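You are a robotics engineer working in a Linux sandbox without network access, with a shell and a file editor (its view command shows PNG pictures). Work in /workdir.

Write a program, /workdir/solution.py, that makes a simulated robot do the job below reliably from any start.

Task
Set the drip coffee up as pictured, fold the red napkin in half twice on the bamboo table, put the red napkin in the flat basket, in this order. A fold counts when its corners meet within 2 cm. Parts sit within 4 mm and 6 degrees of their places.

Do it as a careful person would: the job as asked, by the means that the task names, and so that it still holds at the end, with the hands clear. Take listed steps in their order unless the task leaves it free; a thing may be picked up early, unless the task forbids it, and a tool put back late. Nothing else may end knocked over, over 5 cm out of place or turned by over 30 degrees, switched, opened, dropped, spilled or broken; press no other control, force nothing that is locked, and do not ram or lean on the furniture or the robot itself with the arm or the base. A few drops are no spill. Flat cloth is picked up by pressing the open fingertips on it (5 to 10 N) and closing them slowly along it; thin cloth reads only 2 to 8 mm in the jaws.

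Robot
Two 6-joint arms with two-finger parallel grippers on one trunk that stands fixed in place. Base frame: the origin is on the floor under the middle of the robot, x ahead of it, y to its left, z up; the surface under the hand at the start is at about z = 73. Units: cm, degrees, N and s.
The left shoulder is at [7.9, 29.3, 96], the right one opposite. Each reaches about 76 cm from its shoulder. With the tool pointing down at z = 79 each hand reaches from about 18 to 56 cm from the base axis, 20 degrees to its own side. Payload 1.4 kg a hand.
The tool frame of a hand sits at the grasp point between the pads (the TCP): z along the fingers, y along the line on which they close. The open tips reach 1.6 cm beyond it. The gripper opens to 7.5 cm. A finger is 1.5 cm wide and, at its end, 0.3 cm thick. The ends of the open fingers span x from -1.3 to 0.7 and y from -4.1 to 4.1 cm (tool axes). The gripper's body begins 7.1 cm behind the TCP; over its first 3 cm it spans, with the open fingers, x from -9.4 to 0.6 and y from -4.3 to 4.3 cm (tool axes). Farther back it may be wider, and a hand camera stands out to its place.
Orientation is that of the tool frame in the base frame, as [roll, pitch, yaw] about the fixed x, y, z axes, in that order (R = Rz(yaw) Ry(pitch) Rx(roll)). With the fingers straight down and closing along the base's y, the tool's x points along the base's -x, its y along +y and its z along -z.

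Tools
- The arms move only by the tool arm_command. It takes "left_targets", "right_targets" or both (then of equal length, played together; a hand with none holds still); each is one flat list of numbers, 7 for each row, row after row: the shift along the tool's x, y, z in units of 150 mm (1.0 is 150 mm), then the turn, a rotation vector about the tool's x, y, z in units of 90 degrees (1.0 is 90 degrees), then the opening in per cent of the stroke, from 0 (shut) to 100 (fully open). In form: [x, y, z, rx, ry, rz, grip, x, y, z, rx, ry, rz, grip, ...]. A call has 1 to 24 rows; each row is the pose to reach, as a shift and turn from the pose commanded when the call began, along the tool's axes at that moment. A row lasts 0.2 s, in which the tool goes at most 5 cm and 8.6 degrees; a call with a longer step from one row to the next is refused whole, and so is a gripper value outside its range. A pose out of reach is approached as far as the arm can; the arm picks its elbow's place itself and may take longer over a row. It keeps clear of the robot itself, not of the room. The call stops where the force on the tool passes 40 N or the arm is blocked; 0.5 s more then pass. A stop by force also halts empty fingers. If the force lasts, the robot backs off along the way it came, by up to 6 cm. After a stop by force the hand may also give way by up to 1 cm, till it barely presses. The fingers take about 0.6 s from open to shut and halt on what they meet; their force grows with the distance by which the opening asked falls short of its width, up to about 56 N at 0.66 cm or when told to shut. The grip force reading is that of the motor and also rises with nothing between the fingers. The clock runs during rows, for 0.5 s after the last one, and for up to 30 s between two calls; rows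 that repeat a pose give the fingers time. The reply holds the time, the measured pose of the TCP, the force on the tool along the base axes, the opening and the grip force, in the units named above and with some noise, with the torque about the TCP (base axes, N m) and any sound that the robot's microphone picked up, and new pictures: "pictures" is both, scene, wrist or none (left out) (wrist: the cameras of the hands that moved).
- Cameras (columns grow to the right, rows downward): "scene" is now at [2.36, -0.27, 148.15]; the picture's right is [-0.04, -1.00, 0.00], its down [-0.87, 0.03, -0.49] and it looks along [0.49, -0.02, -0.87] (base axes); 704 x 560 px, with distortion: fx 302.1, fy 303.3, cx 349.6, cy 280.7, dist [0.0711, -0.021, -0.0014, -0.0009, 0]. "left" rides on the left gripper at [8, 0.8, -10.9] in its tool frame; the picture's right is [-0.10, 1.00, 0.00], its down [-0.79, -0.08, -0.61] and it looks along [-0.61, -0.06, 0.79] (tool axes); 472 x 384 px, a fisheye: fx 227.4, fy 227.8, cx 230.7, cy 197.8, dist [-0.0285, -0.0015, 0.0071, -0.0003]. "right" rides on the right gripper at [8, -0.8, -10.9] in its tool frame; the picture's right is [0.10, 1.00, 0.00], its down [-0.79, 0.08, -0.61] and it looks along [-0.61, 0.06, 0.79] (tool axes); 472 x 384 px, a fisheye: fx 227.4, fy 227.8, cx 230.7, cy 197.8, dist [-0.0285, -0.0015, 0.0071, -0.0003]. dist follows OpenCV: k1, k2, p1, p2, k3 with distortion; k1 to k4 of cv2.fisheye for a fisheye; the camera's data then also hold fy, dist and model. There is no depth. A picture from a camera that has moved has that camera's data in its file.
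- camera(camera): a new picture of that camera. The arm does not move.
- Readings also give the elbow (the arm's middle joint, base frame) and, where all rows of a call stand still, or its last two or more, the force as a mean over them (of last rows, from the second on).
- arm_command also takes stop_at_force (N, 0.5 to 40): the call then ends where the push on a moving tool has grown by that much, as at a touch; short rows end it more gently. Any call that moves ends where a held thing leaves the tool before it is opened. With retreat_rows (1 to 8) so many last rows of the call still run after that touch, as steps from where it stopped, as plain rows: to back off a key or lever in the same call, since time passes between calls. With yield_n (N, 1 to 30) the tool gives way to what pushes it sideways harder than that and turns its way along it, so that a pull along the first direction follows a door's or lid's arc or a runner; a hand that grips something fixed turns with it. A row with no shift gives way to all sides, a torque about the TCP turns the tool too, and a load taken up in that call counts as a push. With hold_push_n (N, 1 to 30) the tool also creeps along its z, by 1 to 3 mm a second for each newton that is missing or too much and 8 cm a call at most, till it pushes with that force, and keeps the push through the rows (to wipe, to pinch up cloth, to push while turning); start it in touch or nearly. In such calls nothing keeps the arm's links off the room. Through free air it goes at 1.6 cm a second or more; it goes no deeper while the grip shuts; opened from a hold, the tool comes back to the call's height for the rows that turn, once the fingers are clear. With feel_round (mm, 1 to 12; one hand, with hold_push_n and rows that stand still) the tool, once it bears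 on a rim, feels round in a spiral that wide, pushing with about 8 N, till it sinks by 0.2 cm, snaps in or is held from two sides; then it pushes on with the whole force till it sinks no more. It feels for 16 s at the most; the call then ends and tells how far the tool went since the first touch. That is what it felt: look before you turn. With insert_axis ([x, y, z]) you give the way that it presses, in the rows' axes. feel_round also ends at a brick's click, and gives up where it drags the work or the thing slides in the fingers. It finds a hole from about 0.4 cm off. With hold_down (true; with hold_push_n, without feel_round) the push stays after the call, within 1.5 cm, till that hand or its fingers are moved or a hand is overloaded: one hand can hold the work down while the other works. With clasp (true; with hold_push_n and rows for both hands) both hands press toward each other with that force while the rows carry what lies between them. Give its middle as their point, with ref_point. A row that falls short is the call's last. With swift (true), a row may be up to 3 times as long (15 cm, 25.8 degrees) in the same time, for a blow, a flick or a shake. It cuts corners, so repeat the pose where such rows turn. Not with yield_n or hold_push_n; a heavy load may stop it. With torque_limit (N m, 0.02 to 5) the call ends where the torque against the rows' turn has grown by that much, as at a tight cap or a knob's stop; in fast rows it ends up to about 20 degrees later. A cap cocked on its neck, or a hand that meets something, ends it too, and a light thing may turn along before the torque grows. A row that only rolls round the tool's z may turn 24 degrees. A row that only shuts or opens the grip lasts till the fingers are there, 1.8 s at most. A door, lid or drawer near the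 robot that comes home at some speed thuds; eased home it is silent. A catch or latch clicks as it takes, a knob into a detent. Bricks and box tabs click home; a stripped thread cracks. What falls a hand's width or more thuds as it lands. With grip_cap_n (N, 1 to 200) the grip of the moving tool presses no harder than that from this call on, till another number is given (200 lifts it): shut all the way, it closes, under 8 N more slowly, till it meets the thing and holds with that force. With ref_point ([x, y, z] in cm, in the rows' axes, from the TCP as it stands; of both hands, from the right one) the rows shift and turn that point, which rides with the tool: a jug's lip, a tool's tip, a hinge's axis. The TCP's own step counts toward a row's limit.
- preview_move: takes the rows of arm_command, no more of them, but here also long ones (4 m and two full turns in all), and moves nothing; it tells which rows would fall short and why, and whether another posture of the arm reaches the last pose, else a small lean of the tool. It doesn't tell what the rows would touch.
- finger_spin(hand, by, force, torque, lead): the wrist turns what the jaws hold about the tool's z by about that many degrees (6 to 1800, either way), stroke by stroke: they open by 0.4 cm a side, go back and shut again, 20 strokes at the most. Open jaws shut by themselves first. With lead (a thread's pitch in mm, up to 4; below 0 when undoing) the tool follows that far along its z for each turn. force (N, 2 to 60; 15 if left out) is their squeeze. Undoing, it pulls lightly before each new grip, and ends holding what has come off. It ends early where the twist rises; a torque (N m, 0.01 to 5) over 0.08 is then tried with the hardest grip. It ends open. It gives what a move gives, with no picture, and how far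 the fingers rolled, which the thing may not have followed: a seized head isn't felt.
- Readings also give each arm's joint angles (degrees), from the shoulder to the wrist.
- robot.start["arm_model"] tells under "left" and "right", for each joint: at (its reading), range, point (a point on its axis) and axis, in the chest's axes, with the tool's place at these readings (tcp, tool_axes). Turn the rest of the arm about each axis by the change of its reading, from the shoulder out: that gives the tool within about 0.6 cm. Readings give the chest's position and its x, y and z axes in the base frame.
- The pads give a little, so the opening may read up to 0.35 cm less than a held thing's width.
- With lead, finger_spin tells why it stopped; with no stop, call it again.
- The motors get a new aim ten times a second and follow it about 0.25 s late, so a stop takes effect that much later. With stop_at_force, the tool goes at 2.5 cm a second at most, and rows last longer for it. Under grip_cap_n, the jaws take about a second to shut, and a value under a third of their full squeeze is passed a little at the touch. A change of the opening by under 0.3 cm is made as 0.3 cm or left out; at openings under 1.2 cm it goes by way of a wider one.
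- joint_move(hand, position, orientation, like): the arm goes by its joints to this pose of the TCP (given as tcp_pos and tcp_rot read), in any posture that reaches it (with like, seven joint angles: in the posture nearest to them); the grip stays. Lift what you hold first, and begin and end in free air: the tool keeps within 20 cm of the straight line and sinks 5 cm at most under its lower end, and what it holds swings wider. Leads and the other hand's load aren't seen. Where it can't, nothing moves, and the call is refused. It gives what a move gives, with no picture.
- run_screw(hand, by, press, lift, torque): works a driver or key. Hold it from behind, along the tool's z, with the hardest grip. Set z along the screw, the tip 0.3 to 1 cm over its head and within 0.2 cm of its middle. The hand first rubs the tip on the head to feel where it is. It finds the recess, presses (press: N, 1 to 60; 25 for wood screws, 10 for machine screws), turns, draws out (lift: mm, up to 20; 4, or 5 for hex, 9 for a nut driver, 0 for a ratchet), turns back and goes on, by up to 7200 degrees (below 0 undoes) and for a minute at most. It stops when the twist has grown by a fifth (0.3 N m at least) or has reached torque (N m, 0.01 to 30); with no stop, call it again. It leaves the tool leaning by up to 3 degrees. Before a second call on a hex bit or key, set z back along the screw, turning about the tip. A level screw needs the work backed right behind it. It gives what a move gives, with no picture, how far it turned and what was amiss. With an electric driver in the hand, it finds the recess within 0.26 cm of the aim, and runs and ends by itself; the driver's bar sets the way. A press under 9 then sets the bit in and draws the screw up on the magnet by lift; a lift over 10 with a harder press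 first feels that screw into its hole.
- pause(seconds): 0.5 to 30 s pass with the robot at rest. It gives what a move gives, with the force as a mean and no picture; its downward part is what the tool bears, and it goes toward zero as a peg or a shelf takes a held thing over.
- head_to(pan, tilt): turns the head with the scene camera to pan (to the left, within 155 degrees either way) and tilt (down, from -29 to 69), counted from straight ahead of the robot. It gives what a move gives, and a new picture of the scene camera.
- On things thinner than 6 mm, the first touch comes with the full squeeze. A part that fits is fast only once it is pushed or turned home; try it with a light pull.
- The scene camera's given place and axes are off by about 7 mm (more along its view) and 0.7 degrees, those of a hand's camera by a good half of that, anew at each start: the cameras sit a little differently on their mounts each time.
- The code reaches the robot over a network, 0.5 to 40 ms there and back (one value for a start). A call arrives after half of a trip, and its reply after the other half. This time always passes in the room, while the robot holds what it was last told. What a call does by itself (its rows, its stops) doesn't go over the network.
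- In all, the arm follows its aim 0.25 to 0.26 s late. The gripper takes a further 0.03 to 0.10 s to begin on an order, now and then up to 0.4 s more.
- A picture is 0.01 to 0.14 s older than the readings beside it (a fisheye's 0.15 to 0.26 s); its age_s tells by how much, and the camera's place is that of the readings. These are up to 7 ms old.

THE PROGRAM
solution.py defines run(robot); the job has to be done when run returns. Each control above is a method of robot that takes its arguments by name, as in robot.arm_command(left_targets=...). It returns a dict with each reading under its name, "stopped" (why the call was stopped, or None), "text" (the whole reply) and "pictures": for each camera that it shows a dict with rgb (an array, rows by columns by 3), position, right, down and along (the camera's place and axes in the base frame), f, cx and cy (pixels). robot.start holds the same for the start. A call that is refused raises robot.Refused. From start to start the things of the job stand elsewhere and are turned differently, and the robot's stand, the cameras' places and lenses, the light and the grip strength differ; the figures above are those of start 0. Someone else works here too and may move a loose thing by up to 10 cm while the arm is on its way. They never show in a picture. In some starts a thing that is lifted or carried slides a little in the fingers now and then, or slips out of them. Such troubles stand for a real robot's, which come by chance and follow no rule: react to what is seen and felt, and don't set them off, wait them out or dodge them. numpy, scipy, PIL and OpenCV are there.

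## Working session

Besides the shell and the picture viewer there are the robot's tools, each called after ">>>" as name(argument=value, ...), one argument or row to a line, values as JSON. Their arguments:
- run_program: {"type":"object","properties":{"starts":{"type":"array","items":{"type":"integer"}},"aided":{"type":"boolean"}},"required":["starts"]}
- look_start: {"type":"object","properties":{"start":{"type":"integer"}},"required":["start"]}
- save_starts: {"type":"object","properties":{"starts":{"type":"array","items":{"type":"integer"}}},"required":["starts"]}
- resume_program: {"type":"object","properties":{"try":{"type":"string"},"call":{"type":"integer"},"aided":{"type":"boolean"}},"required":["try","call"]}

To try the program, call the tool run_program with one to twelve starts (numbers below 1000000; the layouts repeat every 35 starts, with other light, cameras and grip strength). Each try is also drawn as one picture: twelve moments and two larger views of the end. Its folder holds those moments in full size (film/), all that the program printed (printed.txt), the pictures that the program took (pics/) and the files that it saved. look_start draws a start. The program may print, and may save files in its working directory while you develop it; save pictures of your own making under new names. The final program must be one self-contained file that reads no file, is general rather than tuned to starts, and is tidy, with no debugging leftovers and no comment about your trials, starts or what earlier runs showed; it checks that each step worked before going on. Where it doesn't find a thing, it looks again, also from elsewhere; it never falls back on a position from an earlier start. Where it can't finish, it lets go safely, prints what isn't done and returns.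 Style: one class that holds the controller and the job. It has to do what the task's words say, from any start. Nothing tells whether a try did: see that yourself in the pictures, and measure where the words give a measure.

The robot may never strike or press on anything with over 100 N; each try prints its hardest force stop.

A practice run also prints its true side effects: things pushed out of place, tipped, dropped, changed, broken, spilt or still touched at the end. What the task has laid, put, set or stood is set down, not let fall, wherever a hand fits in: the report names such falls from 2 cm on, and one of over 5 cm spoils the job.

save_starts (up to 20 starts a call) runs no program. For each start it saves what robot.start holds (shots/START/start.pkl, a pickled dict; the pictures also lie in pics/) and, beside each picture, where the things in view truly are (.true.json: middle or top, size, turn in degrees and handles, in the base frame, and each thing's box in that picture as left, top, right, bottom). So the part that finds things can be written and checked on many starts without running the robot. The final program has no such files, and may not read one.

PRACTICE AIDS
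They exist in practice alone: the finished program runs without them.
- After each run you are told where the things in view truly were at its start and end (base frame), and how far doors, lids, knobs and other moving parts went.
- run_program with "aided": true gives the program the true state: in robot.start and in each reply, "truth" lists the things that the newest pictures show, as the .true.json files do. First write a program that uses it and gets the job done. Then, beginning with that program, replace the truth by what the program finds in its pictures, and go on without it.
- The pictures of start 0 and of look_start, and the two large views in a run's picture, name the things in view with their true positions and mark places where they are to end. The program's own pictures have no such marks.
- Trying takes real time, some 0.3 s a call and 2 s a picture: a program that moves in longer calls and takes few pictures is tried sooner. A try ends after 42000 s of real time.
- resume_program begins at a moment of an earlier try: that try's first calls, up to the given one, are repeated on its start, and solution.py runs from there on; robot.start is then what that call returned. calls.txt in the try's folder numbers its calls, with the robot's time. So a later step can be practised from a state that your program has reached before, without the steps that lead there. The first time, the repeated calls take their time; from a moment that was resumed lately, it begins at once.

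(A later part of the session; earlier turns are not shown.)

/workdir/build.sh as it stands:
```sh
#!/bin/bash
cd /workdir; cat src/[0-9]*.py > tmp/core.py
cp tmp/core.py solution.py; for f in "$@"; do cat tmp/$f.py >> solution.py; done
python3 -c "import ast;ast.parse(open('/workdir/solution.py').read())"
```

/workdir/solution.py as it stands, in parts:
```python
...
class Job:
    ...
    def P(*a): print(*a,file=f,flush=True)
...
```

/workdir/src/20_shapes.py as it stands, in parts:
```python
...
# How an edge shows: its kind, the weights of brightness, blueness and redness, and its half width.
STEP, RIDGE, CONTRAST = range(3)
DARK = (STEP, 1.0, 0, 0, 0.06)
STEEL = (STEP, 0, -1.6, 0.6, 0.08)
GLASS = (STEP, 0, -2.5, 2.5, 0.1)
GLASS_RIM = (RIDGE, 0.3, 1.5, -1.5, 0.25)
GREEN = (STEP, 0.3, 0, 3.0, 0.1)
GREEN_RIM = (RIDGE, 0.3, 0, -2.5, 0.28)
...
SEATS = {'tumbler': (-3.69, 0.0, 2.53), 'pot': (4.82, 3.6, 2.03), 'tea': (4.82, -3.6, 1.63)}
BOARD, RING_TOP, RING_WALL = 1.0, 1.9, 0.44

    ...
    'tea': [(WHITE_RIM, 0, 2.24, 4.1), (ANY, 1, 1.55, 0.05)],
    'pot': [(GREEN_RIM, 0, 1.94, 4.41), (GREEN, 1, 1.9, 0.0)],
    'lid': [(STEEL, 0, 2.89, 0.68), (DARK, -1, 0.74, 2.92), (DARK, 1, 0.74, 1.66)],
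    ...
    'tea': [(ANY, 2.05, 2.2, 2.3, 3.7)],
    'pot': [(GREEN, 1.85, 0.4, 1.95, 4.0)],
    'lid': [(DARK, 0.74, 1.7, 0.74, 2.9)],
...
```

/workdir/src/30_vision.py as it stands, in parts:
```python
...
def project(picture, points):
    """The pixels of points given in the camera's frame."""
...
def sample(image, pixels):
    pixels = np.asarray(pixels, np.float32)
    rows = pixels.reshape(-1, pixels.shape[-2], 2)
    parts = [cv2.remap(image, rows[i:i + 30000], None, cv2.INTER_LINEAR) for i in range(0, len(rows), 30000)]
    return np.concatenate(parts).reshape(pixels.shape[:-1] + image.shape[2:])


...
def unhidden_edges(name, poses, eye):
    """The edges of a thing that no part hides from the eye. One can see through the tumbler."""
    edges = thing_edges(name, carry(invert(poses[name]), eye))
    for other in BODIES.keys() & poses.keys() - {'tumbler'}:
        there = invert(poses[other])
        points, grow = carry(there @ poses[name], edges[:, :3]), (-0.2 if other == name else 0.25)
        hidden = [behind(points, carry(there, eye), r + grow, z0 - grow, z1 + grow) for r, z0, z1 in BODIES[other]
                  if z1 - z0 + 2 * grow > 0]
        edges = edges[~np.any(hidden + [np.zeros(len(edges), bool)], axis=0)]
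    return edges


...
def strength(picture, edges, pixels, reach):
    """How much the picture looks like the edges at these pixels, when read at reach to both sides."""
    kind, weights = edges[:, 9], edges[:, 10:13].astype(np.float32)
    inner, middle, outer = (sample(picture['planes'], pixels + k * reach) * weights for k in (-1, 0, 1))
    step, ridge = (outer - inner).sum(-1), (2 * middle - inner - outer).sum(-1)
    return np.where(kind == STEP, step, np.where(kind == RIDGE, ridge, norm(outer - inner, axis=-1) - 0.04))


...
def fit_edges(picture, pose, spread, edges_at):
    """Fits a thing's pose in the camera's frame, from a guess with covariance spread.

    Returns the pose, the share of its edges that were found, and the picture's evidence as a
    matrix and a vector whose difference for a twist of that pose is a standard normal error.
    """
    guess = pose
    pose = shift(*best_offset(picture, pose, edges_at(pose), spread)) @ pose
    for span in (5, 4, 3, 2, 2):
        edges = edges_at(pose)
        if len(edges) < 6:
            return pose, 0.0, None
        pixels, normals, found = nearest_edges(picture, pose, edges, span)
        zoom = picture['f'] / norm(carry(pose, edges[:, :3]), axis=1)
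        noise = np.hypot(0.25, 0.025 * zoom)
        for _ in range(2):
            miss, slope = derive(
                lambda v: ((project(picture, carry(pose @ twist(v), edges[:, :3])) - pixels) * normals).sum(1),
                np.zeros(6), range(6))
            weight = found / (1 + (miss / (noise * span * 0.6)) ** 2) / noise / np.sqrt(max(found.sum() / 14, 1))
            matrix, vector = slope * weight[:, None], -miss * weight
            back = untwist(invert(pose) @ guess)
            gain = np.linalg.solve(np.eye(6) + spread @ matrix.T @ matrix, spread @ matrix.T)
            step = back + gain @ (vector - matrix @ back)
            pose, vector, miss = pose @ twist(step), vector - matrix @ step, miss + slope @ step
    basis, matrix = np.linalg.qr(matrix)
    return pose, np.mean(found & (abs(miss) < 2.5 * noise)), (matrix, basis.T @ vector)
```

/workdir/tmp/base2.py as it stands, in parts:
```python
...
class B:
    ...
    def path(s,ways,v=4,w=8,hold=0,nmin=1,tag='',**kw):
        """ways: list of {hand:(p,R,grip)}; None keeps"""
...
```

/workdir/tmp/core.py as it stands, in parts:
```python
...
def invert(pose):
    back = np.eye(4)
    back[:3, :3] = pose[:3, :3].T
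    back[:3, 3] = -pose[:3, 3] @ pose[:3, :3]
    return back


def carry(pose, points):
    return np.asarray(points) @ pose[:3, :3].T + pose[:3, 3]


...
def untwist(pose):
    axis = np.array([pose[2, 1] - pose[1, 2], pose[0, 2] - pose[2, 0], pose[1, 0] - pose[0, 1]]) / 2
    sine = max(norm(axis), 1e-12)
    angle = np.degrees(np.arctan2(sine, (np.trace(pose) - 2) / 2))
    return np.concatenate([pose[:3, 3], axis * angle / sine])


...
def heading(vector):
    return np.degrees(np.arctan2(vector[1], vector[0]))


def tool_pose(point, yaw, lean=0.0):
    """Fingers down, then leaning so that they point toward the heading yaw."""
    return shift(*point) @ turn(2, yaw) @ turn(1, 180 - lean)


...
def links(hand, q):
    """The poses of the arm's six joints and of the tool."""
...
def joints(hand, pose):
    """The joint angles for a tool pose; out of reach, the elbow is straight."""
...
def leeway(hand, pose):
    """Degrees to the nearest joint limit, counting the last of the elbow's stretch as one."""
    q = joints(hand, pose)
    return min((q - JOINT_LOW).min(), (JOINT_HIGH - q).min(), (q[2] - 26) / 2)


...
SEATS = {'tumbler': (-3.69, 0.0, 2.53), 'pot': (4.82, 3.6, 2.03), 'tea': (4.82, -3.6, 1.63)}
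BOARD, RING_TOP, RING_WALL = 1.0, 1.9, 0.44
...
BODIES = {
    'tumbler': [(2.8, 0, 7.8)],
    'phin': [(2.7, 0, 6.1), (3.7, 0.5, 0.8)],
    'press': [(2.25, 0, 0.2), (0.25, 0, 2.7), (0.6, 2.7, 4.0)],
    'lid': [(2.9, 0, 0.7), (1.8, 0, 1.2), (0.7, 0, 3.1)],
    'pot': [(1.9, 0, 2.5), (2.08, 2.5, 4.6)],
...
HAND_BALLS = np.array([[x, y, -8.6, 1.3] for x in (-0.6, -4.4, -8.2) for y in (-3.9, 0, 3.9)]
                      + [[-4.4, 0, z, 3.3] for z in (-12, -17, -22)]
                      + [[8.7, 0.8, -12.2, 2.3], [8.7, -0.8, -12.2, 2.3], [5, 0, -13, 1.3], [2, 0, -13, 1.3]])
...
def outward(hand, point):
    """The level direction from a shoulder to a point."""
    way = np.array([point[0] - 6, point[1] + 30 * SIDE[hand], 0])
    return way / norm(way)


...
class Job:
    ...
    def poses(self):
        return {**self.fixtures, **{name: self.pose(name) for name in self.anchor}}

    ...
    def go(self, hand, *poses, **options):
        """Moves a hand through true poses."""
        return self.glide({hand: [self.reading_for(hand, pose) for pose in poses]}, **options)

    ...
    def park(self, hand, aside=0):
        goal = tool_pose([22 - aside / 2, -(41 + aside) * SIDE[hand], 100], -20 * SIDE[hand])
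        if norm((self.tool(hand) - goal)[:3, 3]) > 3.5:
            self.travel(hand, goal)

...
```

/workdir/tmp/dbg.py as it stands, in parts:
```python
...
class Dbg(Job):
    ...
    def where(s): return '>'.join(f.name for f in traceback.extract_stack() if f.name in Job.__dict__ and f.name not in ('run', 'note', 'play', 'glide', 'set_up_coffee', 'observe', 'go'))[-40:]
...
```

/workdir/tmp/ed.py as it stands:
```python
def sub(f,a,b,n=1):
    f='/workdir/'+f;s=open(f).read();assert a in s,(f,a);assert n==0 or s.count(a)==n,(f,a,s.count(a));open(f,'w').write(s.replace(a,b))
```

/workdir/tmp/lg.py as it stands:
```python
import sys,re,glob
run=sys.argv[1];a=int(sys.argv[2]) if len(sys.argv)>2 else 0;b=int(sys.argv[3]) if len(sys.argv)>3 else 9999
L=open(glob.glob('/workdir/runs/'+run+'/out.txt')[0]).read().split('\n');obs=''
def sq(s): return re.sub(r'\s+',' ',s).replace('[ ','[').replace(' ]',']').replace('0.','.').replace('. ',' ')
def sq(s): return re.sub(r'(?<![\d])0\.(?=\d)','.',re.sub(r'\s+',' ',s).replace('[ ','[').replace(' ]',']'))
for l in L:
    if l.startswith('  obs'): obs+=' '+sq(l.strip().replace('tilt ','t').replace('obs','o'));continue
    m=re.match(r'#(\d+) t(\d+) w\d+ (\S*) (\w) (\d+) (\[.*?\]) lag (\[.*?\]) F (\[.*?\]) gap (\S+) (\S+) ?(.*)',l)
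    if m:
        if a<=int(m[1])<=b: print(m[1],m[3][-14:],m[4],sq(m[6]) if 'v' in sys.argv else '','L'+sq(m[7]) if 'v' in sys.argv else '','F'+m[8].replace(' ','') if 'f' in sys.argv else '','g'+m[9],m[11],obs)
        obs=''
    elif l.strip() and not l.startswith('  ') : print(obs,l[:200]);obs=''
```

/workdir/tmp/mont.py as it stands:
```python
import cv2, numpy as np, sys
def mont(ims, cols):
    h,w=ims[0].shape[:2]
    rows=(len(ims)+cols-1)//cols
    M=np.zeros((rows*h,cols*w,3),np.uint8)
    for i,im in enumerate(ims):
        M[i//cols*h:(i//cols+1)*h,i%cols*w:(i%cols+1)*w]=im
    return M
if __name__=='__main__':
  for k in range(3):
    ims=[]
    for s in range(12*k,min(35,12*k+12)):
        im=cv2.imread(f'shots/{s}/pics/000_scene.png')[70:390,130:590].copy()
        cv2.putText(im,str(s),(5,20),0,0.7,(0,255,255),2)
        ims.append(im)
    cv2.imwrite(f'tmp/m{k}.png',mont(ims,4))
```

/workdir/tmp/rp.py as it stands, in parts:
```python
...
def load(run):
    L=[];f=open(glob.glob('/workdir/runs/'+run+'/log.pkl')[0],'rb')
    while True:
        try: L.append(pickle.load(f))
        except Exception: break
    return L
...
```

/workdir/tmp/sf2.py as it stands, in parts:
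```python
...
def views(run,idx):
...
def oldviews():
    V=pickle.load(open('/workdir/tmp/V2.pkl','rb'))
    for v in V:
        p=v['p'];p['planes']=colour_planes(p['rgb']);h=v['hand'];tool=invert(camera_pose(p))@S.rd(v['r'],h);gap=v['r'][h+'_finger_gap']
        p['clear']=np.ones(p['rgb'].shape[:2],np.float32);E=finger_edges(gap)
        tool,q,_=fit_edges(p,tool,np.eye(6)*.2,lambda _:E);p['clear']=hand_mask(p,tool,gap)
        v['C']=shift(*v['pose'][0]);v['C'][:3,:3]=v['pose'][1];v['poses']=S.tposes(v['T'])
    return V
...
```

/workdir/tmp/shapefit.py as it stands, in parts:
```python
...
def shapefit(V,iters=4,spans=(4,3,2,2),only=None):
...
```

```bash
cd /workdir; cut -c1-900 runs/012_start6/out.txt
```

```text
[27.12, -1.15, 94.74] [36.26, -29.15, 94.6]
[array([ 27.,  -1., 100.]), array([ 22.,  41., 100.]), array([ 22.,  41., 100.])]
{'stopped': None, 'text': 'left hand would fall short: row 1 (row 1: joint 4 at its end (1 is at the shoulder); short by 0.9 cm and 0.0 degrees; another posture of the arm reaches the last pose)', 'left hand would fall short': 'row 1 (row 1: joint 4 at its end (1 is at the shoulder); short by 0.9 cm and 0.0 degrees; another posture of the arm reaches the last pose)'}
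clock: 1.4
left_tcp_pos: [27.01, -0.93, 99.54]
left_tcp_rot: [179.5, 0.0, 179.8]
left_force: [-0.7, 0.0, -0.2]
left_moment: [0.0, 0.0, 0.0]
left_finger_gap: 7.5
left_finger_force: 0.1
left_joint angles: [50.7, 30.7, 0.0, 61.9, 87.8, 90.3, 50.5]
left_elbow: [15.79, 18.01, 118.7]
left hand out of reach, approached as far as the arm can: row 4 (row 4: joint 4 at its end (1 is at the shoulder); short by 0.9 cm and 0.0 degrees)
right_tcp_pos: [36.26, -29.17, 94.6]
right_tcp_rot: [179.8, -0.3, 179.8]
right_force: [-0.4, 0.1, -0.2]
right_moment: [0.0, 0.03, -0.02]
right_finger_gap: 7.5
right_finger_force: 0.1
right_joint angles: [1.2, 16.9, 0.0, 92.8, 70.5, 89.7, 1.4]
right_elbow: [15.7, -29.81, 121.31]
left joints allow a turn about the tool's z of: [10.0, -60.0]
chest position: [-0.01, 0.01, 96.02]
chest axes: [[1.0, 0.0, 0.0], [0.0, 1.0, 0.0], [0.0, 0.0, 1.0]]
head pan, tilt: [-18.0, 61.3]
clock: 5.2
left_tcp_pos: [26.98, -0.9, 99.64]
left_tcp_rot: [179.5, -0.1, 179.8]
left_force: [-0.8, 0.1, -0.7]
left_moment: [0.02, 0.0, -0.01]
left_finger_gap: 7.5
left_finger_force: 0.0
left_joint angles: [50.7, 30.7, 0.0, 61.8, 88.0, 90.3, 50.5]
left_elbow: [15.79, 18.01, 118.7]
left hand out of r
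5.2 [22.11, -41.06, 100.11] clock: 6.0
left_tcp_pos: [26.98, -0.91, 99.64]
left_tcp_rot: [179.5, -0.1, 179.7]
left_force: [0.3, 0.1, -0.9]
left_moment: [0.0, 0.0, 0.01]
left_finger_gap: 7.5
left_finger_force: 0.1
left_joint angles: [50.7, 30.7, 0.0, 61.8, 88.0, 90.3, 50.5]
left_elbow: [15.79, 18.01, 118.7]
right_tcp_pos: [22.13, -41.04, 100.11]
right_tcp_rot: [-179.8, 0.7, 160.0]
right_force: [0.2, 0.8, 0.1]
right_moment: [0.02, 0.0, 0.01]
right_finger_gap: 7.5
right_finger_force: 0.1
right_joint angles: [-31.7, -7.9, 0.0, 107.0, 80.1, 90.0, -11.8]
right_elbow: [4.59, -29.11, 122.19]
chest position: [-0.01, 0.01, 96.02]
chest axes: [[1.0, 0.0, 0.0], [0.0, 1.0, 0.0], [0.0, 0.0, 1.0]]
head pan, tilt: [-18.0, 61.3]
lean 0 z 78
16  S 21 S 12 S 21 x 40 x 41 x 25
20  . 27 . 20 S 27 x 45 x 39 x 22
24  . 36 . 29 . 36 x 48 x 36 x 19
28  . 44 . 39 . 44 x 44 x 32 x 14
32  . 47 . 49 . 47 x 40 x 28 x  6
lean 0 z 88
16  S 33 S 27 S 33 x 35 x 31 x 18
20  . 35 S 33 . 35 x 35 x 29 x 15
24  . 36 . 35 . 36 x 34 x 27 x 11
28  . 35 . 35 . 35 x 32 x 24 x  4
32  . 33 . 34 . 33 x 29 x 20 x -6
lean 0 z 98
16  .  9 .  5 .  9 x 12 x  9 x -8
20  . 11 .  9 . 11 x 12 x  7 x-18
24  . 12 . 11 . 12 x 11 x  5 x-17
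28  . 12 . 12 . 12 x 10 x  2 x-16
32  . 11 . 12 . 11 x  8 x -3 x-15
every row is in reach
lean 22 z 78
16  S  1 S -4 S  1 S 18 x 40 x 41
20  S  7 S  1 S  7 S 23 x 43 x 39
24  S 14 S  9 S 14 x 28 x 48 x 37
28  S 22 S 17 S 22 x 35 x 47 x 34
32  . 31 . 26 . 31 . 43 x 43 x 30
lean 22 z 88
16  S 20 S 17 S 20 . 32 x 49 x 36
20  S 24 S 20 S 24 x 35 x 47 x 35
24  S 29 S 25 S 29 x 40 x 45 x 32
28  . 35 . 31 . 35 x 46 x 42 x 29
32  . 42 . 38 . 42 x 47 x 38 x 25
lean 22 z 98
16  . 20 S 12 . 20 . 30 x 34 x 27
20  . 24 . 19 . 24 . 32 x 34 x 25
24  . 28 . 25 . 28 . 33 x 34 x 22
28  . 32 . 30 . 32 x 34 x 33 x 19
32  . 34 . 33 . 34 x 34 x 29 x 14
right hand would fall short: row 2 (row 2: the arm would meet the robot's body; short by 5.1 cm and 6.0 degrees; no clear posture reaches the last pose from here; it does with the tool turned by [-17.0, 24.0, 0.0] degrees about the base axes)
lean 40 z 78
16  S-12 S-34 S-12 S  0 S 21 x 45
20  S -9 S-12 S -9 S  5 x 25 x 48
24  S -2 S -7 S -2 S 10 x 29 x 48
28  S  4 S  0 S  4 . 17 x 34 x 45
32  . 12 S  8 . 12 . 24 x 41 x 43
lean 40 z 88
16  S 10 S  1 S 10 . 16 x 31 x 48
20  S 11 S 10 S 11 . 19 x 34 x 46
24  S 14 S 12 S 14 . 23 x 38 x 44
28  . 18 . 15 . 18 . 27 x 43 x 42
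32  . 24 . 21 . 24 . 33 x 49 x 39
lean 40 z 98
16  S 27 S 17 S 27 . 38 . 49 x 40
20  S 35 S 27 S 35 . 40 . 48 x 38
24  . 36 S 35 . 36 . 43 . 46 x 36
28  . 39 . 37 . 39 . 46 x 44 x 34
32  . 44 . 41 . 44 . 48 x 41 x 31
right hand would fall short: row 2 (row 2: the arm would meet the robot's body; short by 7.5 cm and 10.0 degrees; no clear posture reaches the last pose from here; it does with the tool turned by [1.0, 27.0, 14.0] degrees about the base axes)
```

```bash
cd /workdir; cat > tmp/probe.py <<'E'
import pickle
def run(robot):
    j=Job(robot);out=[]
    def rows(h,poses): return [float(v) for p in poses for v in (*untwist(invert(j.aim[h])@p)/np.repeat([15,90],3),100)]
    j.park('left');j.go('right',tool_pose([38,-25,92],10,10))
    g=np.random.default_rng(0)
    while len(out)<1500:
        x,y,z=g.uniform(14,42),g.uniform(-50,15),g.uniform(74,100)
        p=tool_pose([x,y,z],heading(outward('right',[x,y]))+g.uniform(-110,110),g.choice([0,g.uniform(0,56),g.uniform(0,56)]))
        if leeway('right',p)<1: continue
        out.append((p,robot.preview_move(right_targets=rows('right',[p]))['text']))
    pickle.dump(out,open('pv.pkl','wb'))
E
./build.sh probe
```

```text
(no output)
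```

>>> run_program(
  starts=[14],
  aided=true,
)

```text
start 14: the program ran to its end; ended at 9 s after 1502 calls; force stops 0; side effects: none; picture: runs/013_start14/film.png
truly, at the start (base frame, cm): coffee server middle [59.5, -14.0, 73.9], turned -90.0 degrees; small tumbler middle [47.9, -6.4, 76.9], turned 82.0 degrees; phin cup middle [37.0, -13.8, 76.0], turned -106.0 degrees; phin press middle [39.7, -3.8, 75.0], turned -106.0 degrees; phin lid middle [47.8, -14.0, 74.5], turned -90.0 degrees; milk pot middle [32.9, -24.3, 75.3], turned 123.0 degrees; small tea cup middle [48.2, -22.9, 75.1], turned -89.0 degrees; red napkin middle [51.4, 17.6, 73.0], its own corners [[36.3, 33.9, 73.1], [35.2, 3.6, 73.1], [65.6, 2.0, 73.1], [66.6, 32.2, 73.1]], 100% lying open; bamboo table top [65.0, 31.5, 73.0], turned -90.0 degrees; guest basket top [51.1, -37.7, 73.4], turned -93.0 degrees; flat basket middle [51.1, -37.7, 74.2], turned -93.0 degrees
truly, at the end (base frame, cm): coffee server middle [59.5, -14.0, 73.9], turned -90.0 degrees; small tumbler middle [47.9, -6.4, 76.9], turned 82.0 degrees; phin cup middle [37.0, -13.8, 76.0], turned -106.0 degrees; phin press middle [39.7, -3.8, 75.0], turned -106.0 degrees; phin lid middle [47.8, -14.0, 74.5], turned -90.0 degrees; milk pot middle [32.9, -24.3, 75.3], turned 123.0 degrees; small tea cup middle [48.2, -22.9, 75.1], turned -89.0 degrees; red napkin middle [51.4, 17.6, 73.0], its own corners [[36.3, 33.9, 73.1], [35.2, 3.6, 73.1], [65.6, 2.0, 73.1], [66.6, 32.2, 73.1]], 100% lying open; bamboo table top [65.0, 31.5, 73.0], turned -90.0 degrees; guest basket top [51.1, -37.7, 73.4], turned -93.0 degrees; flat basket middle [51.1, -37.7, 74.2], turned -93.0 degrees; coffee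 leaflet middle [78.0, -21.7, 86.3], turned -88.0 degrees
```

```bash
cd /workdir/tmp; cat > pv.py <<'E'
from rp import *
import re,collections
D=pickle.load(open('/workdir/runs/013_start14/pv.pkl','rb'))
print(collections.Counter(re.sub(r'[-\d.]+','#',t)[38:150] for p,t in D).most_common(12))
import matplotlib
E
python3 pv.py 2>&1 | cut -c1-1800
```

```text
[('', 1248), ("w #: the arm would meet the robot's body; short by # cm and # degrees; no clear posture reaches the last pose fr", 248), ("w #: the arm would meet the robot's body; short by # cm and # degrees; another posture of the arm reaches the la", 4)]
Traceback (most recent call last):
  File "/workdir/tmp/pv.py", line 5, in <module>
    import matplotlib
ModuleNotFoundError: No module named 'matplotlib'
```

```bash
cd /workdir/tmp; cat > pv.py <<'E'
from rp import *
D=pickle.load(open('/workdir/runs/013_start14/pv.pkl','rb'))
bad=np.array(['body' in t for p,t in D]);Q=np.array([joints('right',p) for p,t in D]);K=[links('right',q) for q in Q]
ims=[]
def plot(x,y,rx,ry,t):
    im=np.full((400,440,3),255,np.uint8)
    for a,b,k in zip(x,y,bad): cv2.circle(im,(int((a-rx[0])/(rx[1]-rx[0])*440),int(400-(b-ry[0])/(ry[1]-ry[0])*400)),2,(0,0,255) if k else (0,160,0),-1)
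    cv2.putText(im,t+str(rx)+str(ry),(3,15),0,.45,(0,0,0),1);ims.append(im)
for i in (3,4):
    W=np.array([k[i][:3,3] for k in K]);plot(np.hypot(W[:,0]-6,W[:,1]+30),W[:,2],(0,22),(80,120),'link%d r,z'%i)
plot(Q[:,2],Q[:,3],(110,176),(-90,90),'q2,q3')
plot(Q[:,1],Q[:,2],(-90,60),(110,176),'q1,q2')
W=np.array([k[4][:3,3] for k in K]);plot(-W[:,1],W[:,0],(0,60),(-10,40),'link4 -y,x')
W=np.array([carry(k[6],[-4.4,0,-10]) for k in K]);plot(np.hypot(W[:,0]-6,W[:,1]+30),W[:,2],(0,33),(75,115),'body r,z')
cv2.imwrite('a.png',mont(ims,3))
E
python3 pv.py
```

```text
(no output)
```

View /workdir/tmp/a.png

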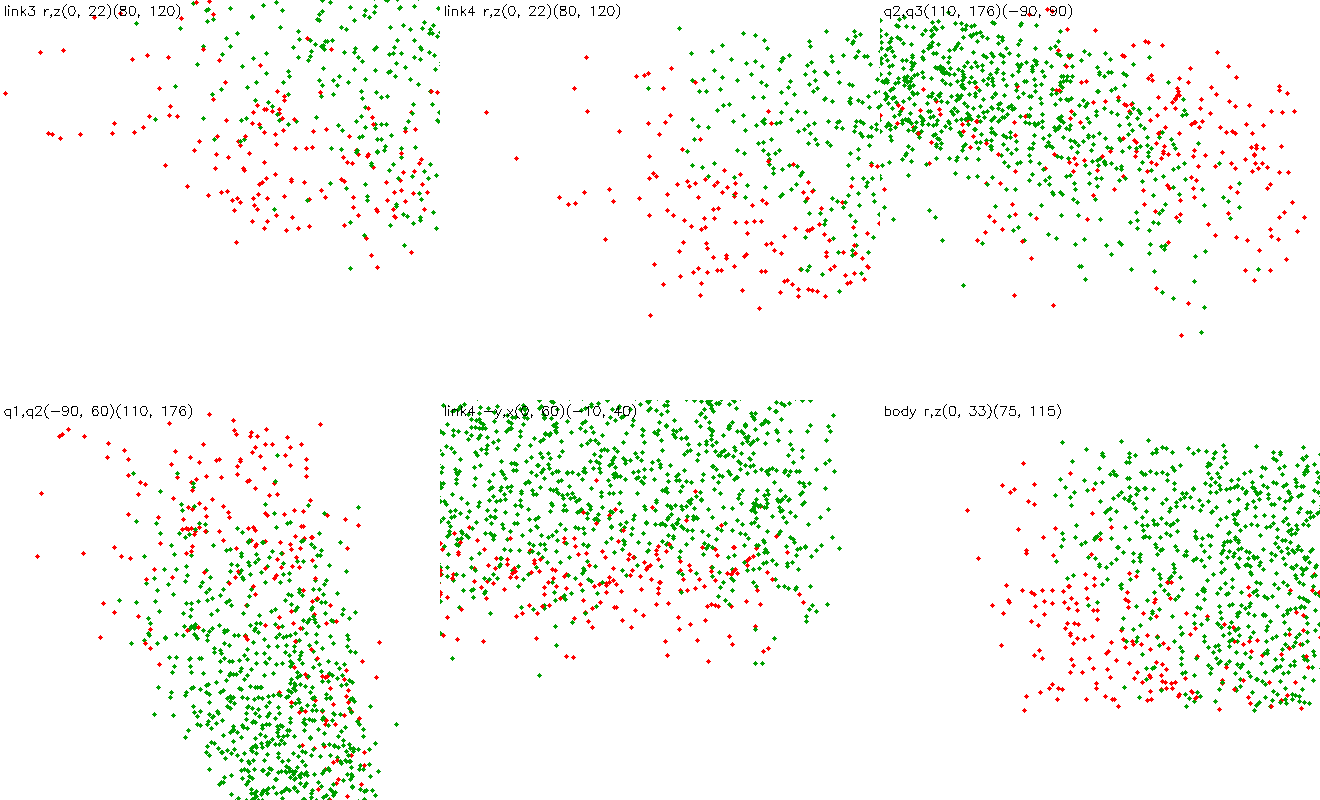

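```bash
cd /workdir/tmp; cat > pv.py <<'E'
from rp import *
from scipy.optimize import differential_evolution as de
D=pickle.load(open('/workdir/runs/013_start14/pv.pkl','rb'))
bad=np.array(['body' in t for p,t in D]);T=np.array([p for p,t in D])
B=np.array([np.c_[carry(p,HAND_BALLS[:,:3]),HAND_BALLS[:,3]] for p in T])
def box(P,r,z0,z1,hx,hy,cx=0,cy=0):
    out=norm(np.maximum(abs(P[...,:2]-[cx,cy])-[hx,hy],0),axis=-1)-r;up=np.maximum(P[...,2]-z1,z0-P[...,2])
    return (np.hypot(np.maximum(out,0),np.maximum(up,0))+np.minimum(np.maximum(out,up),0)-P[...,3]).min(1)
def d(v): return np.minimum(box(B,.1,v[0],v[1],v[2],v[3]),box(B,v[4],85,v[5],0,0,v[6],-30))-v[7]
def cost(v): return np.logaddexp(0,np.where(bad,1,-1)*d(v)*2).sum()
r=de(cost,[(60,95),(80,100),(0,20),(20,50),(1,12),(90,120),(2,10),(0,6)],seed=1,maxiter=60,popsize=8,tol=1e-3);v=r.x
print(v,r.fun);e=d(v);print(np.sort(e[bad])[-12:],np.sort(e[~bad])[:12])
for i in np.argsort(-e*bad)[:6]: print(T[i][:3,3],joints('right',T[i]),D[i][1][80:120])
E
python3 pv.py
```

```text
[ 75.38  90.36  15.39  44.52   5.03 103.92   5.95   0.  ] 341.8879497439905
[2.07 2.12 2.52 2.64 2.71 2.98 3.16 3.22 3.27 3.73 4.37 4.51] [-2.4 -2.4 -2.4 -2.4 -2.4 -2.4 -2.4 -2.4 -2.4 -2.4 -2.4 -2.4]
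[19.9   6.84 86.58] [ 60.06  22.85 105.98  37.82  54.49 -67.78] short by 0.9 cm and 3.0 degrees; no clea
[17.8   6.32 87.49] [ 72.99  26.31  95.11  51.18  80.44 -51.99] short by 0.9 cm and 3.0 degrees; no clea
[ 16.71 -10.85  86.79] [ 49.21  -6.33 137.    49.33  90.    88.82] short by 3.0 cm and 6.0 degrees; no clea
[ 15.08 -40.24  86.33] [-66.43 -24.82 150.95  53.87  90.    73.87] short by 6.2 cm and 33.0 degrees; no cle
[17.37 12.63 85.69] [  77.22   41.27   75.41   64.96   80.94 -100.24] short by 3.1 cm and 11.0 degrees; no cle
[17.18  3.64 86.21] [69.68 25.61 99.58 49.12 93.08 28.35] short by 3.9 cm and 3.0 degrees; no clea
```

```bash
cd /workdir/tmp; cat > pv.py <<'E'
from rp import *
from scipy.optimize import differential_evolution as de, minimize
D=pickle.load(open('/workdir/runs/013_start14/pv.pkl','rb'))
bad=np.array(['body' in t for p,t in D]);T=np.array([p for p,t in D]);K=[links('right',joints('right',p)) for p in T]
W=np.array([[k[3][:3,3],k[4][:3,3],*carry(k[6],[[-4.4,0,-9],[-2,0,-3],[7,0,-11]])] for k in K])
def box(P,r,z0,z1,hx,hy,cx=0,cy=0):
    out=norm(np.maximum(abs(P[...,:2]-[cx,cy])-[hx,hy],0),axis=-1)-r;up=np.maximum(P[...,2]-z1,z0-P[...,2])
    return (np.hypot(np.maximum(out,0),np.maximum(up,0))+np.minimum(np.maximum(out,up),0))
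def d(v): return (np.minimum.reduce([box(W,.1,v[0],v[1],v[2],v[3]),box(W,4,85,v[4],0,0,6,-30),box(W,.1,0,v[5],v[6],v[7])])-v[8:13]).min(1)
def cost(v): return np.logaddexp(0,np.where(bad,1,-1)*d(v)*2).sum()
r=de(cost,[(60,90),(80,100),(0,20),(20,50),(90,120),(70,130),(0,20),(0,20)]+[(0,10)]*5,seed=1,maxiter=250,popsize=8,tol=1e-3);v=r.x
print(v,r.fun);e=d(v);print(np.sort(e[bad])[-12:],np.sort(e[~bad])[:12])
for i in np.argsort(-e*bad)[:4]: print(T[i][:3,3],joints('right',T[i]),D[i][1][80:120])
E
python3 pv.py
```

```text
[82.81 83.67 14.93 42.38 99.22 85.26  7.79 18.53  6.48  8.48  8.83  6.97  4.39] 59.92787551264567
[-0.1  -0.09 -0.05  0.01  0.13  0.13  0.39  0.48  0.75  0.94  1.17  1.27] [-1.51 -1.27 -1.07 -1.07 -0.77 -0.25 -0.19 -0.16 -0.16 -0.07 -0.05  0.03]
[19.9   6.84 86.58] [ 60.06  22.85 105.98  37.82  54.49 -67.78] short by 0.9 cm and 3.0 degrees; no clea
[18.9   6.75 87.24] [ 67.88   9.25 126.03   7.26  80.24 -12.47] short by 2.4 cm and 5.0 degrees; no clea
[ 22.15 -28.75  84.77] [  2.68  -6.02 142.02  44.    90.     6.46] short by 0.6 cm and 1.0 degrees; no clea
[ 26.25 -35.27  77.66] [-10.71   1.34 157.01   5.19 104.56  40.4 ] short by 0.3 cm and 1.0 degrees; no clea
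```

```bash
cd /workdir
python3 - <<'E'
import sys;sys.path.insert(0,'tmp')
from ed import sub
sub('src/20_shapes.py',"STEP, RIDGE, CONTRAST = range(3)","STEP, RIDGE, CONTRAST, LEANING = range(4)")
sub('src/20_shapes.py',"STEEL = (STEP, 0, -1.6, 0.6, 0.08)","STEEL = (LEANING, 0.5, -1.6, 0.6, 0.08)")
sub('src/20_shapes.py',"GREEN = (STEP, 0.3, 0, 3.0, 0.1)","GREEN = (LEANING, 0.5, -0.5, 3.0, 0.1)")
sub('src/20_shapes.py',"= 1.0, 1.9, 0.44","= 1.2, 1.9, 0.44")
sub('src/30_vision.py',"""    return np.where(kind == STEP, step, np.where(kind == RIDGE, ridge, norm(outer - inner, axis=-1) - 0.04))""",
"""    contrast = norm(outer - inner, axis=-1) - 0.04
    return np.choose(kind.astype(int), [step, ridge, contrast, np.maximum(step, 0.6 * contrast)])""")
E
./build.sh dbg; cat > tmp/sf3.py <<'E'
from sf2 import *
import re
def pick(run):
    L=load(run);idx=[];last=None
    for k,e in enumerate(L):
        if e['cam']=='scene': continue
        p=np.array(e['state']['reading'][e['cam']+'_tcp_pos'])
        if last is None or norm(p-last)>1.3: idx.append(k);last=p
    return idx
V=[]
for run in sys.argv[1:]: V+=views(run,pick(run))
for v in V: v['poses'].pop('basket',0)
V+=oldviews()[::3]
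print(len(V))
S.shapefit(V,5,(4,3,3,2,2))
E
cd tmp; python3 sf3.py 011_start1 011_start6 011_start14 011_start21
```

```text
105
('server', 'R', 0) [ 1.    2.03 -0.    0.    0.    6.43  4.69] n 1595 in 0.94 err 0.018 str 0.29
('server', 'R', 1) [-1.    2.05  1.02  0.    0.    6.4   4.73] n 3675 in 0.91 err 0.016 str 0.33
('server', 'R', 2) [ 1.    3.    1.47 -3.69  0.03] n 1120 in 0.93 err 0.018 str 0.59
('server', 'R', 3) [-1.    2.54  1.52 -3.69  0.03] n 1093 in 0.62 err 0.046 str 0.38
('server', 'R', 4) [1.   2.45 1.43 4.81 3.61] n 1070 in 0.93 err 0.017 str 0.56
('server', 'R', 5) [-1.    1.98  1.6   4.81  3.61] n 848 in 0.87 err 0.026 str 0.64
('server', 'R', 6) [ 1.    2.05  1.42  4.8  -3.58] n 771 in 0.91 err 0.022 str 0.61
('server', 'R', 7) [-1.    1.65  1.49  4.8  -3.58] n 778 in 0.91 err 0.025 str 0.58
('phin', 'R', 0) [0.   2.44 6.05] n 1486 in 0.98 err 0.014 str 0.37
('phin', 'R', 1) [0.   3.68 0.81] n 1502 in 0.86 err 0.025 str 0.35
('tea', 'R', 0) [0.   2.24 4.13] n 1114 in 0.98 err 0.020 str 0.48
('tea', 'W', 0) [2.1  2.2  2.32 3.7 ] n 306 in 0.63 err 0.052 str 0.18
('lid', 'R', 0) [0.   2.9  0.74] n 1827 in 0.93 err 0.028 str 0.37
('lid', 'R', 1) [-1.    0.75  2.91] n 217 in 0.83 err 0.024 str 0.31
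('lid', 'R', 2) [1.   0.72 1.64] n 204 in 0.96 err 0.028 str 0.26
('lid', 'W', 0) [0.73 1.7  0.76 2.9 ] n 315 in 0.95 err 0.021 str 0.28
('press', 'R', 0) [0.   2.3  0.27] n 1384 in 0.92 err 0.025 str 0.40
('press', 'W', 0) [0.62 2.8  0.59 3.9 ] n 240 in 0.61 err 0.027 str 0.12
('tumbler', 'R', 0) [0.   2.64 7.71] n 1731 in 0.63 err 0.032 str 0.20
('tumbler', 'R', 1) [0.   2.18 0.75] n 2511 in 0.58 err 0.047 str 0.20
('tumbler', 'R', 2) [1.   2.52 0.3 ] n 1377 in 0.51 err 0.047 str 0.38
('tumbler', 'W', 0) [2.54 1.   2.77 7.3 ] n 1984 in 0.50 err 0.041 str 0.20
('phin', 'W', 0) [2.72 1.4  2.69 5.2 ] n 827 in 0.56 err 0.020 str 0.10
('tea', 'R', 1) [1.   1.59 0.07] n 304 in 0.48 err 0.039 str 0.08
('pot', 'R', 0) [0.   1.94 4.48] n 929 in 0.82 err 0.025 str 0.38
('pot', 'R', 1) [ 1.    1.73 -0.1 ] n 376 in 0.35 err 0.045 str 0.20
('pot', 'W', 0) [1.7  0.4  2.01 4.  ] n 526 in 0.44 err 0.063 str 0.30
('basket', 'R', 0) [1.   1.73 0.28 0.   0.   8.26 8.22] n 432 in 0.63 err 0.042 str 0.14
('basket', 'R', 1) [-1.    1.53  2.11  0.    0.    8.19  8.28] n 583 in 0.85 err 0.043 str 0.37
```

```bash
cd /workdir; python3 - <<'E'
import sys;sys.path.insert(0,'tmp')
from ed import sub
sub('src/30_vision.py',"""    for other in BODIES.keys() & poses.keys() - {'tumbler'}:""","""    if name in SEATS and 'server' in poses:
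        points = carry(invert(poses['server']) @ poses[name], edges[:, :3])
        edges = edges[(points[:, 2] > RING_TOP + 0.1) | (norm(points[:, :2] - SEATS[name][:2], axis=1) > 3.2)]
    for other in BODIES.keys() & poses.keys() - {'tumbler'}:""")
E
./build.sh dbg; cat > tmp/t1.py <<'E'
from sf2 import *
def side(v,name,az=None):
    # unwarp onto the vertical plane through the axis that faces the eye
    P=v['poses'][name];C=v['C'];e=C[:3,3]-P[:3,3];u=np.cross([0,0,1],e);u/=norm(u)
    a,b=np.meshgrid(np.arange(-3,3,.02),np.arange(6,-1.5,-.02));W=P[:3,3]+a[...,None]*u+b[...,None]*[0,0,1]
    im=sample(v['p']['rgb'],project(v['p'],carry(invert(C),W)))[...,::-1].copy();im=np.clip(im*1.3,0,255).astype(np.uint8)
    for z in range(0,6):
        for x in (-2,-1.5,0,1.5,2): cv2.circle(im,(int((x+3)/.02),int((6-z)/.02)),1,(0,0,255),-1)
    cv2.putText(im,'%d'%np.degrees(np.arctan2(e[2]-2,norm(e[:2]))),(2,15),0,.5,(0,255,255),1)
    return im
V=views('011_start21',[68,69,72,73,19,33])+views('011_start1',[45,47])
ims=[side(v,'pot') for v in V[:4]]+[side(v,'tea') for v in V[4:] if 'tea' in v['poses']]
cv2.imwrite('/workdir/tmp/a.png',mont(ims,4))
E
cd tmp; python3 t1.py
```

```text
(no output)
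```

View /workdir/tmp/a.png

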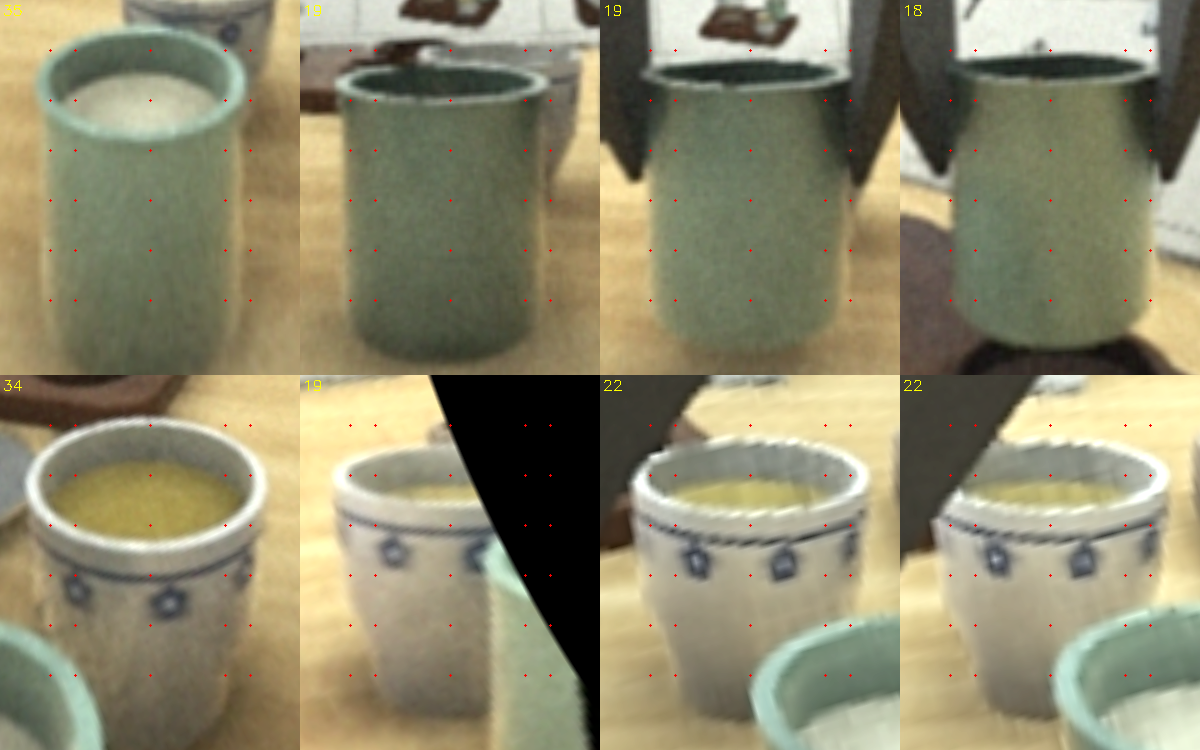

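```bash
cd /workdir; python3 - <<'E'
import sys;sys.path.insert(0,'tmp')
from ed import sub
sub('src/20_shapes.py',"(GREEN, 1.85, 0.4, 1.95, 4.0)","(GREEN, 1.88, 1.0, 2.0, 4.0)")
sub('src/20_shapes.py',"(GREEN, 1, 1.9, 0.0)","(GREEN, 1, 1.78, 0.03)")
sub('src/20_shapes.py',"3.0, 0.1)\nGREEN_RIM","3.0, 0.14)\nGREEN_RIM")
sub('src/30_vision.py',"noise = np.hypot(0.25, 0.025 * zoom)","noise = np.hypot(0.25, np.clip(0.3 * edges[:, 13], 0.025, 0.04) * zoom)")
E
./build.sh dbg; cd tmp;  python3 sf3.py 011_start1 011_start6 011_start14 011_start21 | grep -E "pot|tum|tea|server"
```

```text
('server', 'R', 0) [ 1.    2.02 -0.    0.    0.    6.43  4.69] n 1596 in 0.96 err 0.016 str 0.29
('server', 'R', 1) [-1.    2.05  1.03  0.    0.    6.4   4.73] n 3672 in 0.91 err 0.016 str 0.33
('server', 'R', 2) [ 1.    2.99  1.47 -3.69  0.03] n 1119 in 0.94 err 0.017 str 0.60
('server', 'R', 3) [-1.    2.53  1.54 -3.69  0.03] n 1091 in 0.61 err 0.047 str 0.38
('server', 'R', 4) [1.   2.45 1.43 4.81 3.62] n 1074 in 0.94 err 0.017 str 0.56
('server', 'R', 5) [-1.    1.98  1.6   4.81  3.62] n 849 in 0.86 err 0.025 str 0.64
('server', 'R', 6) [ 1.    2.05  1.43  4.8  -3.58] n 771 in 0.95 err 0.022 str 0.61
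('server', 'R', 7) [-1.    1.65  1.5   4.8  -3.58] n 777 in 0.92 err 0.024 str 0.58
('tea', 'R', 0) [0.   2.24 4.13] n 1114 in 0.98 err 0.021 str 0.48
('tea', 'W', 0) [2.1  2.2  2.32 3.7 ] n 306 in 0.63 err 0.053 str 0.18
('tumbler', 'R', 0) [0.   2.64 7.71] n 1732 in 0.63 err 0.032 str 0.20
('tumbler', 'R', 1) [0.   2.18 0.74] n 1234 in 0.65 err 0.045 str 0.17
('tumbler', 'R', 2) [1.   2.46 0.07] n 613 in 0.31 err 0.032 str 0.17
('tumbler', 'W', 0) [2.54 1.   2.77 7.3 ] n 1983 in 0.50 err 0.041 str 0.20
('tea', 'R', 1) [1.   1.58 0.07] n 301 in 0.51 err 0.040 str 0.08
('pot', 'R', 0) [0.   1.94 4.48] n 926 in 0.81 err 0.025 str 0.38
('pot', 'R', 1) [ 1.    1.66 -0.17] n 230 in 0.30 err 0.051 str 0.18
('pot', 'W', 0) [1.72 1.   2.   4.  ] n 460 in 0.50 err 0.060 str 0.33
```

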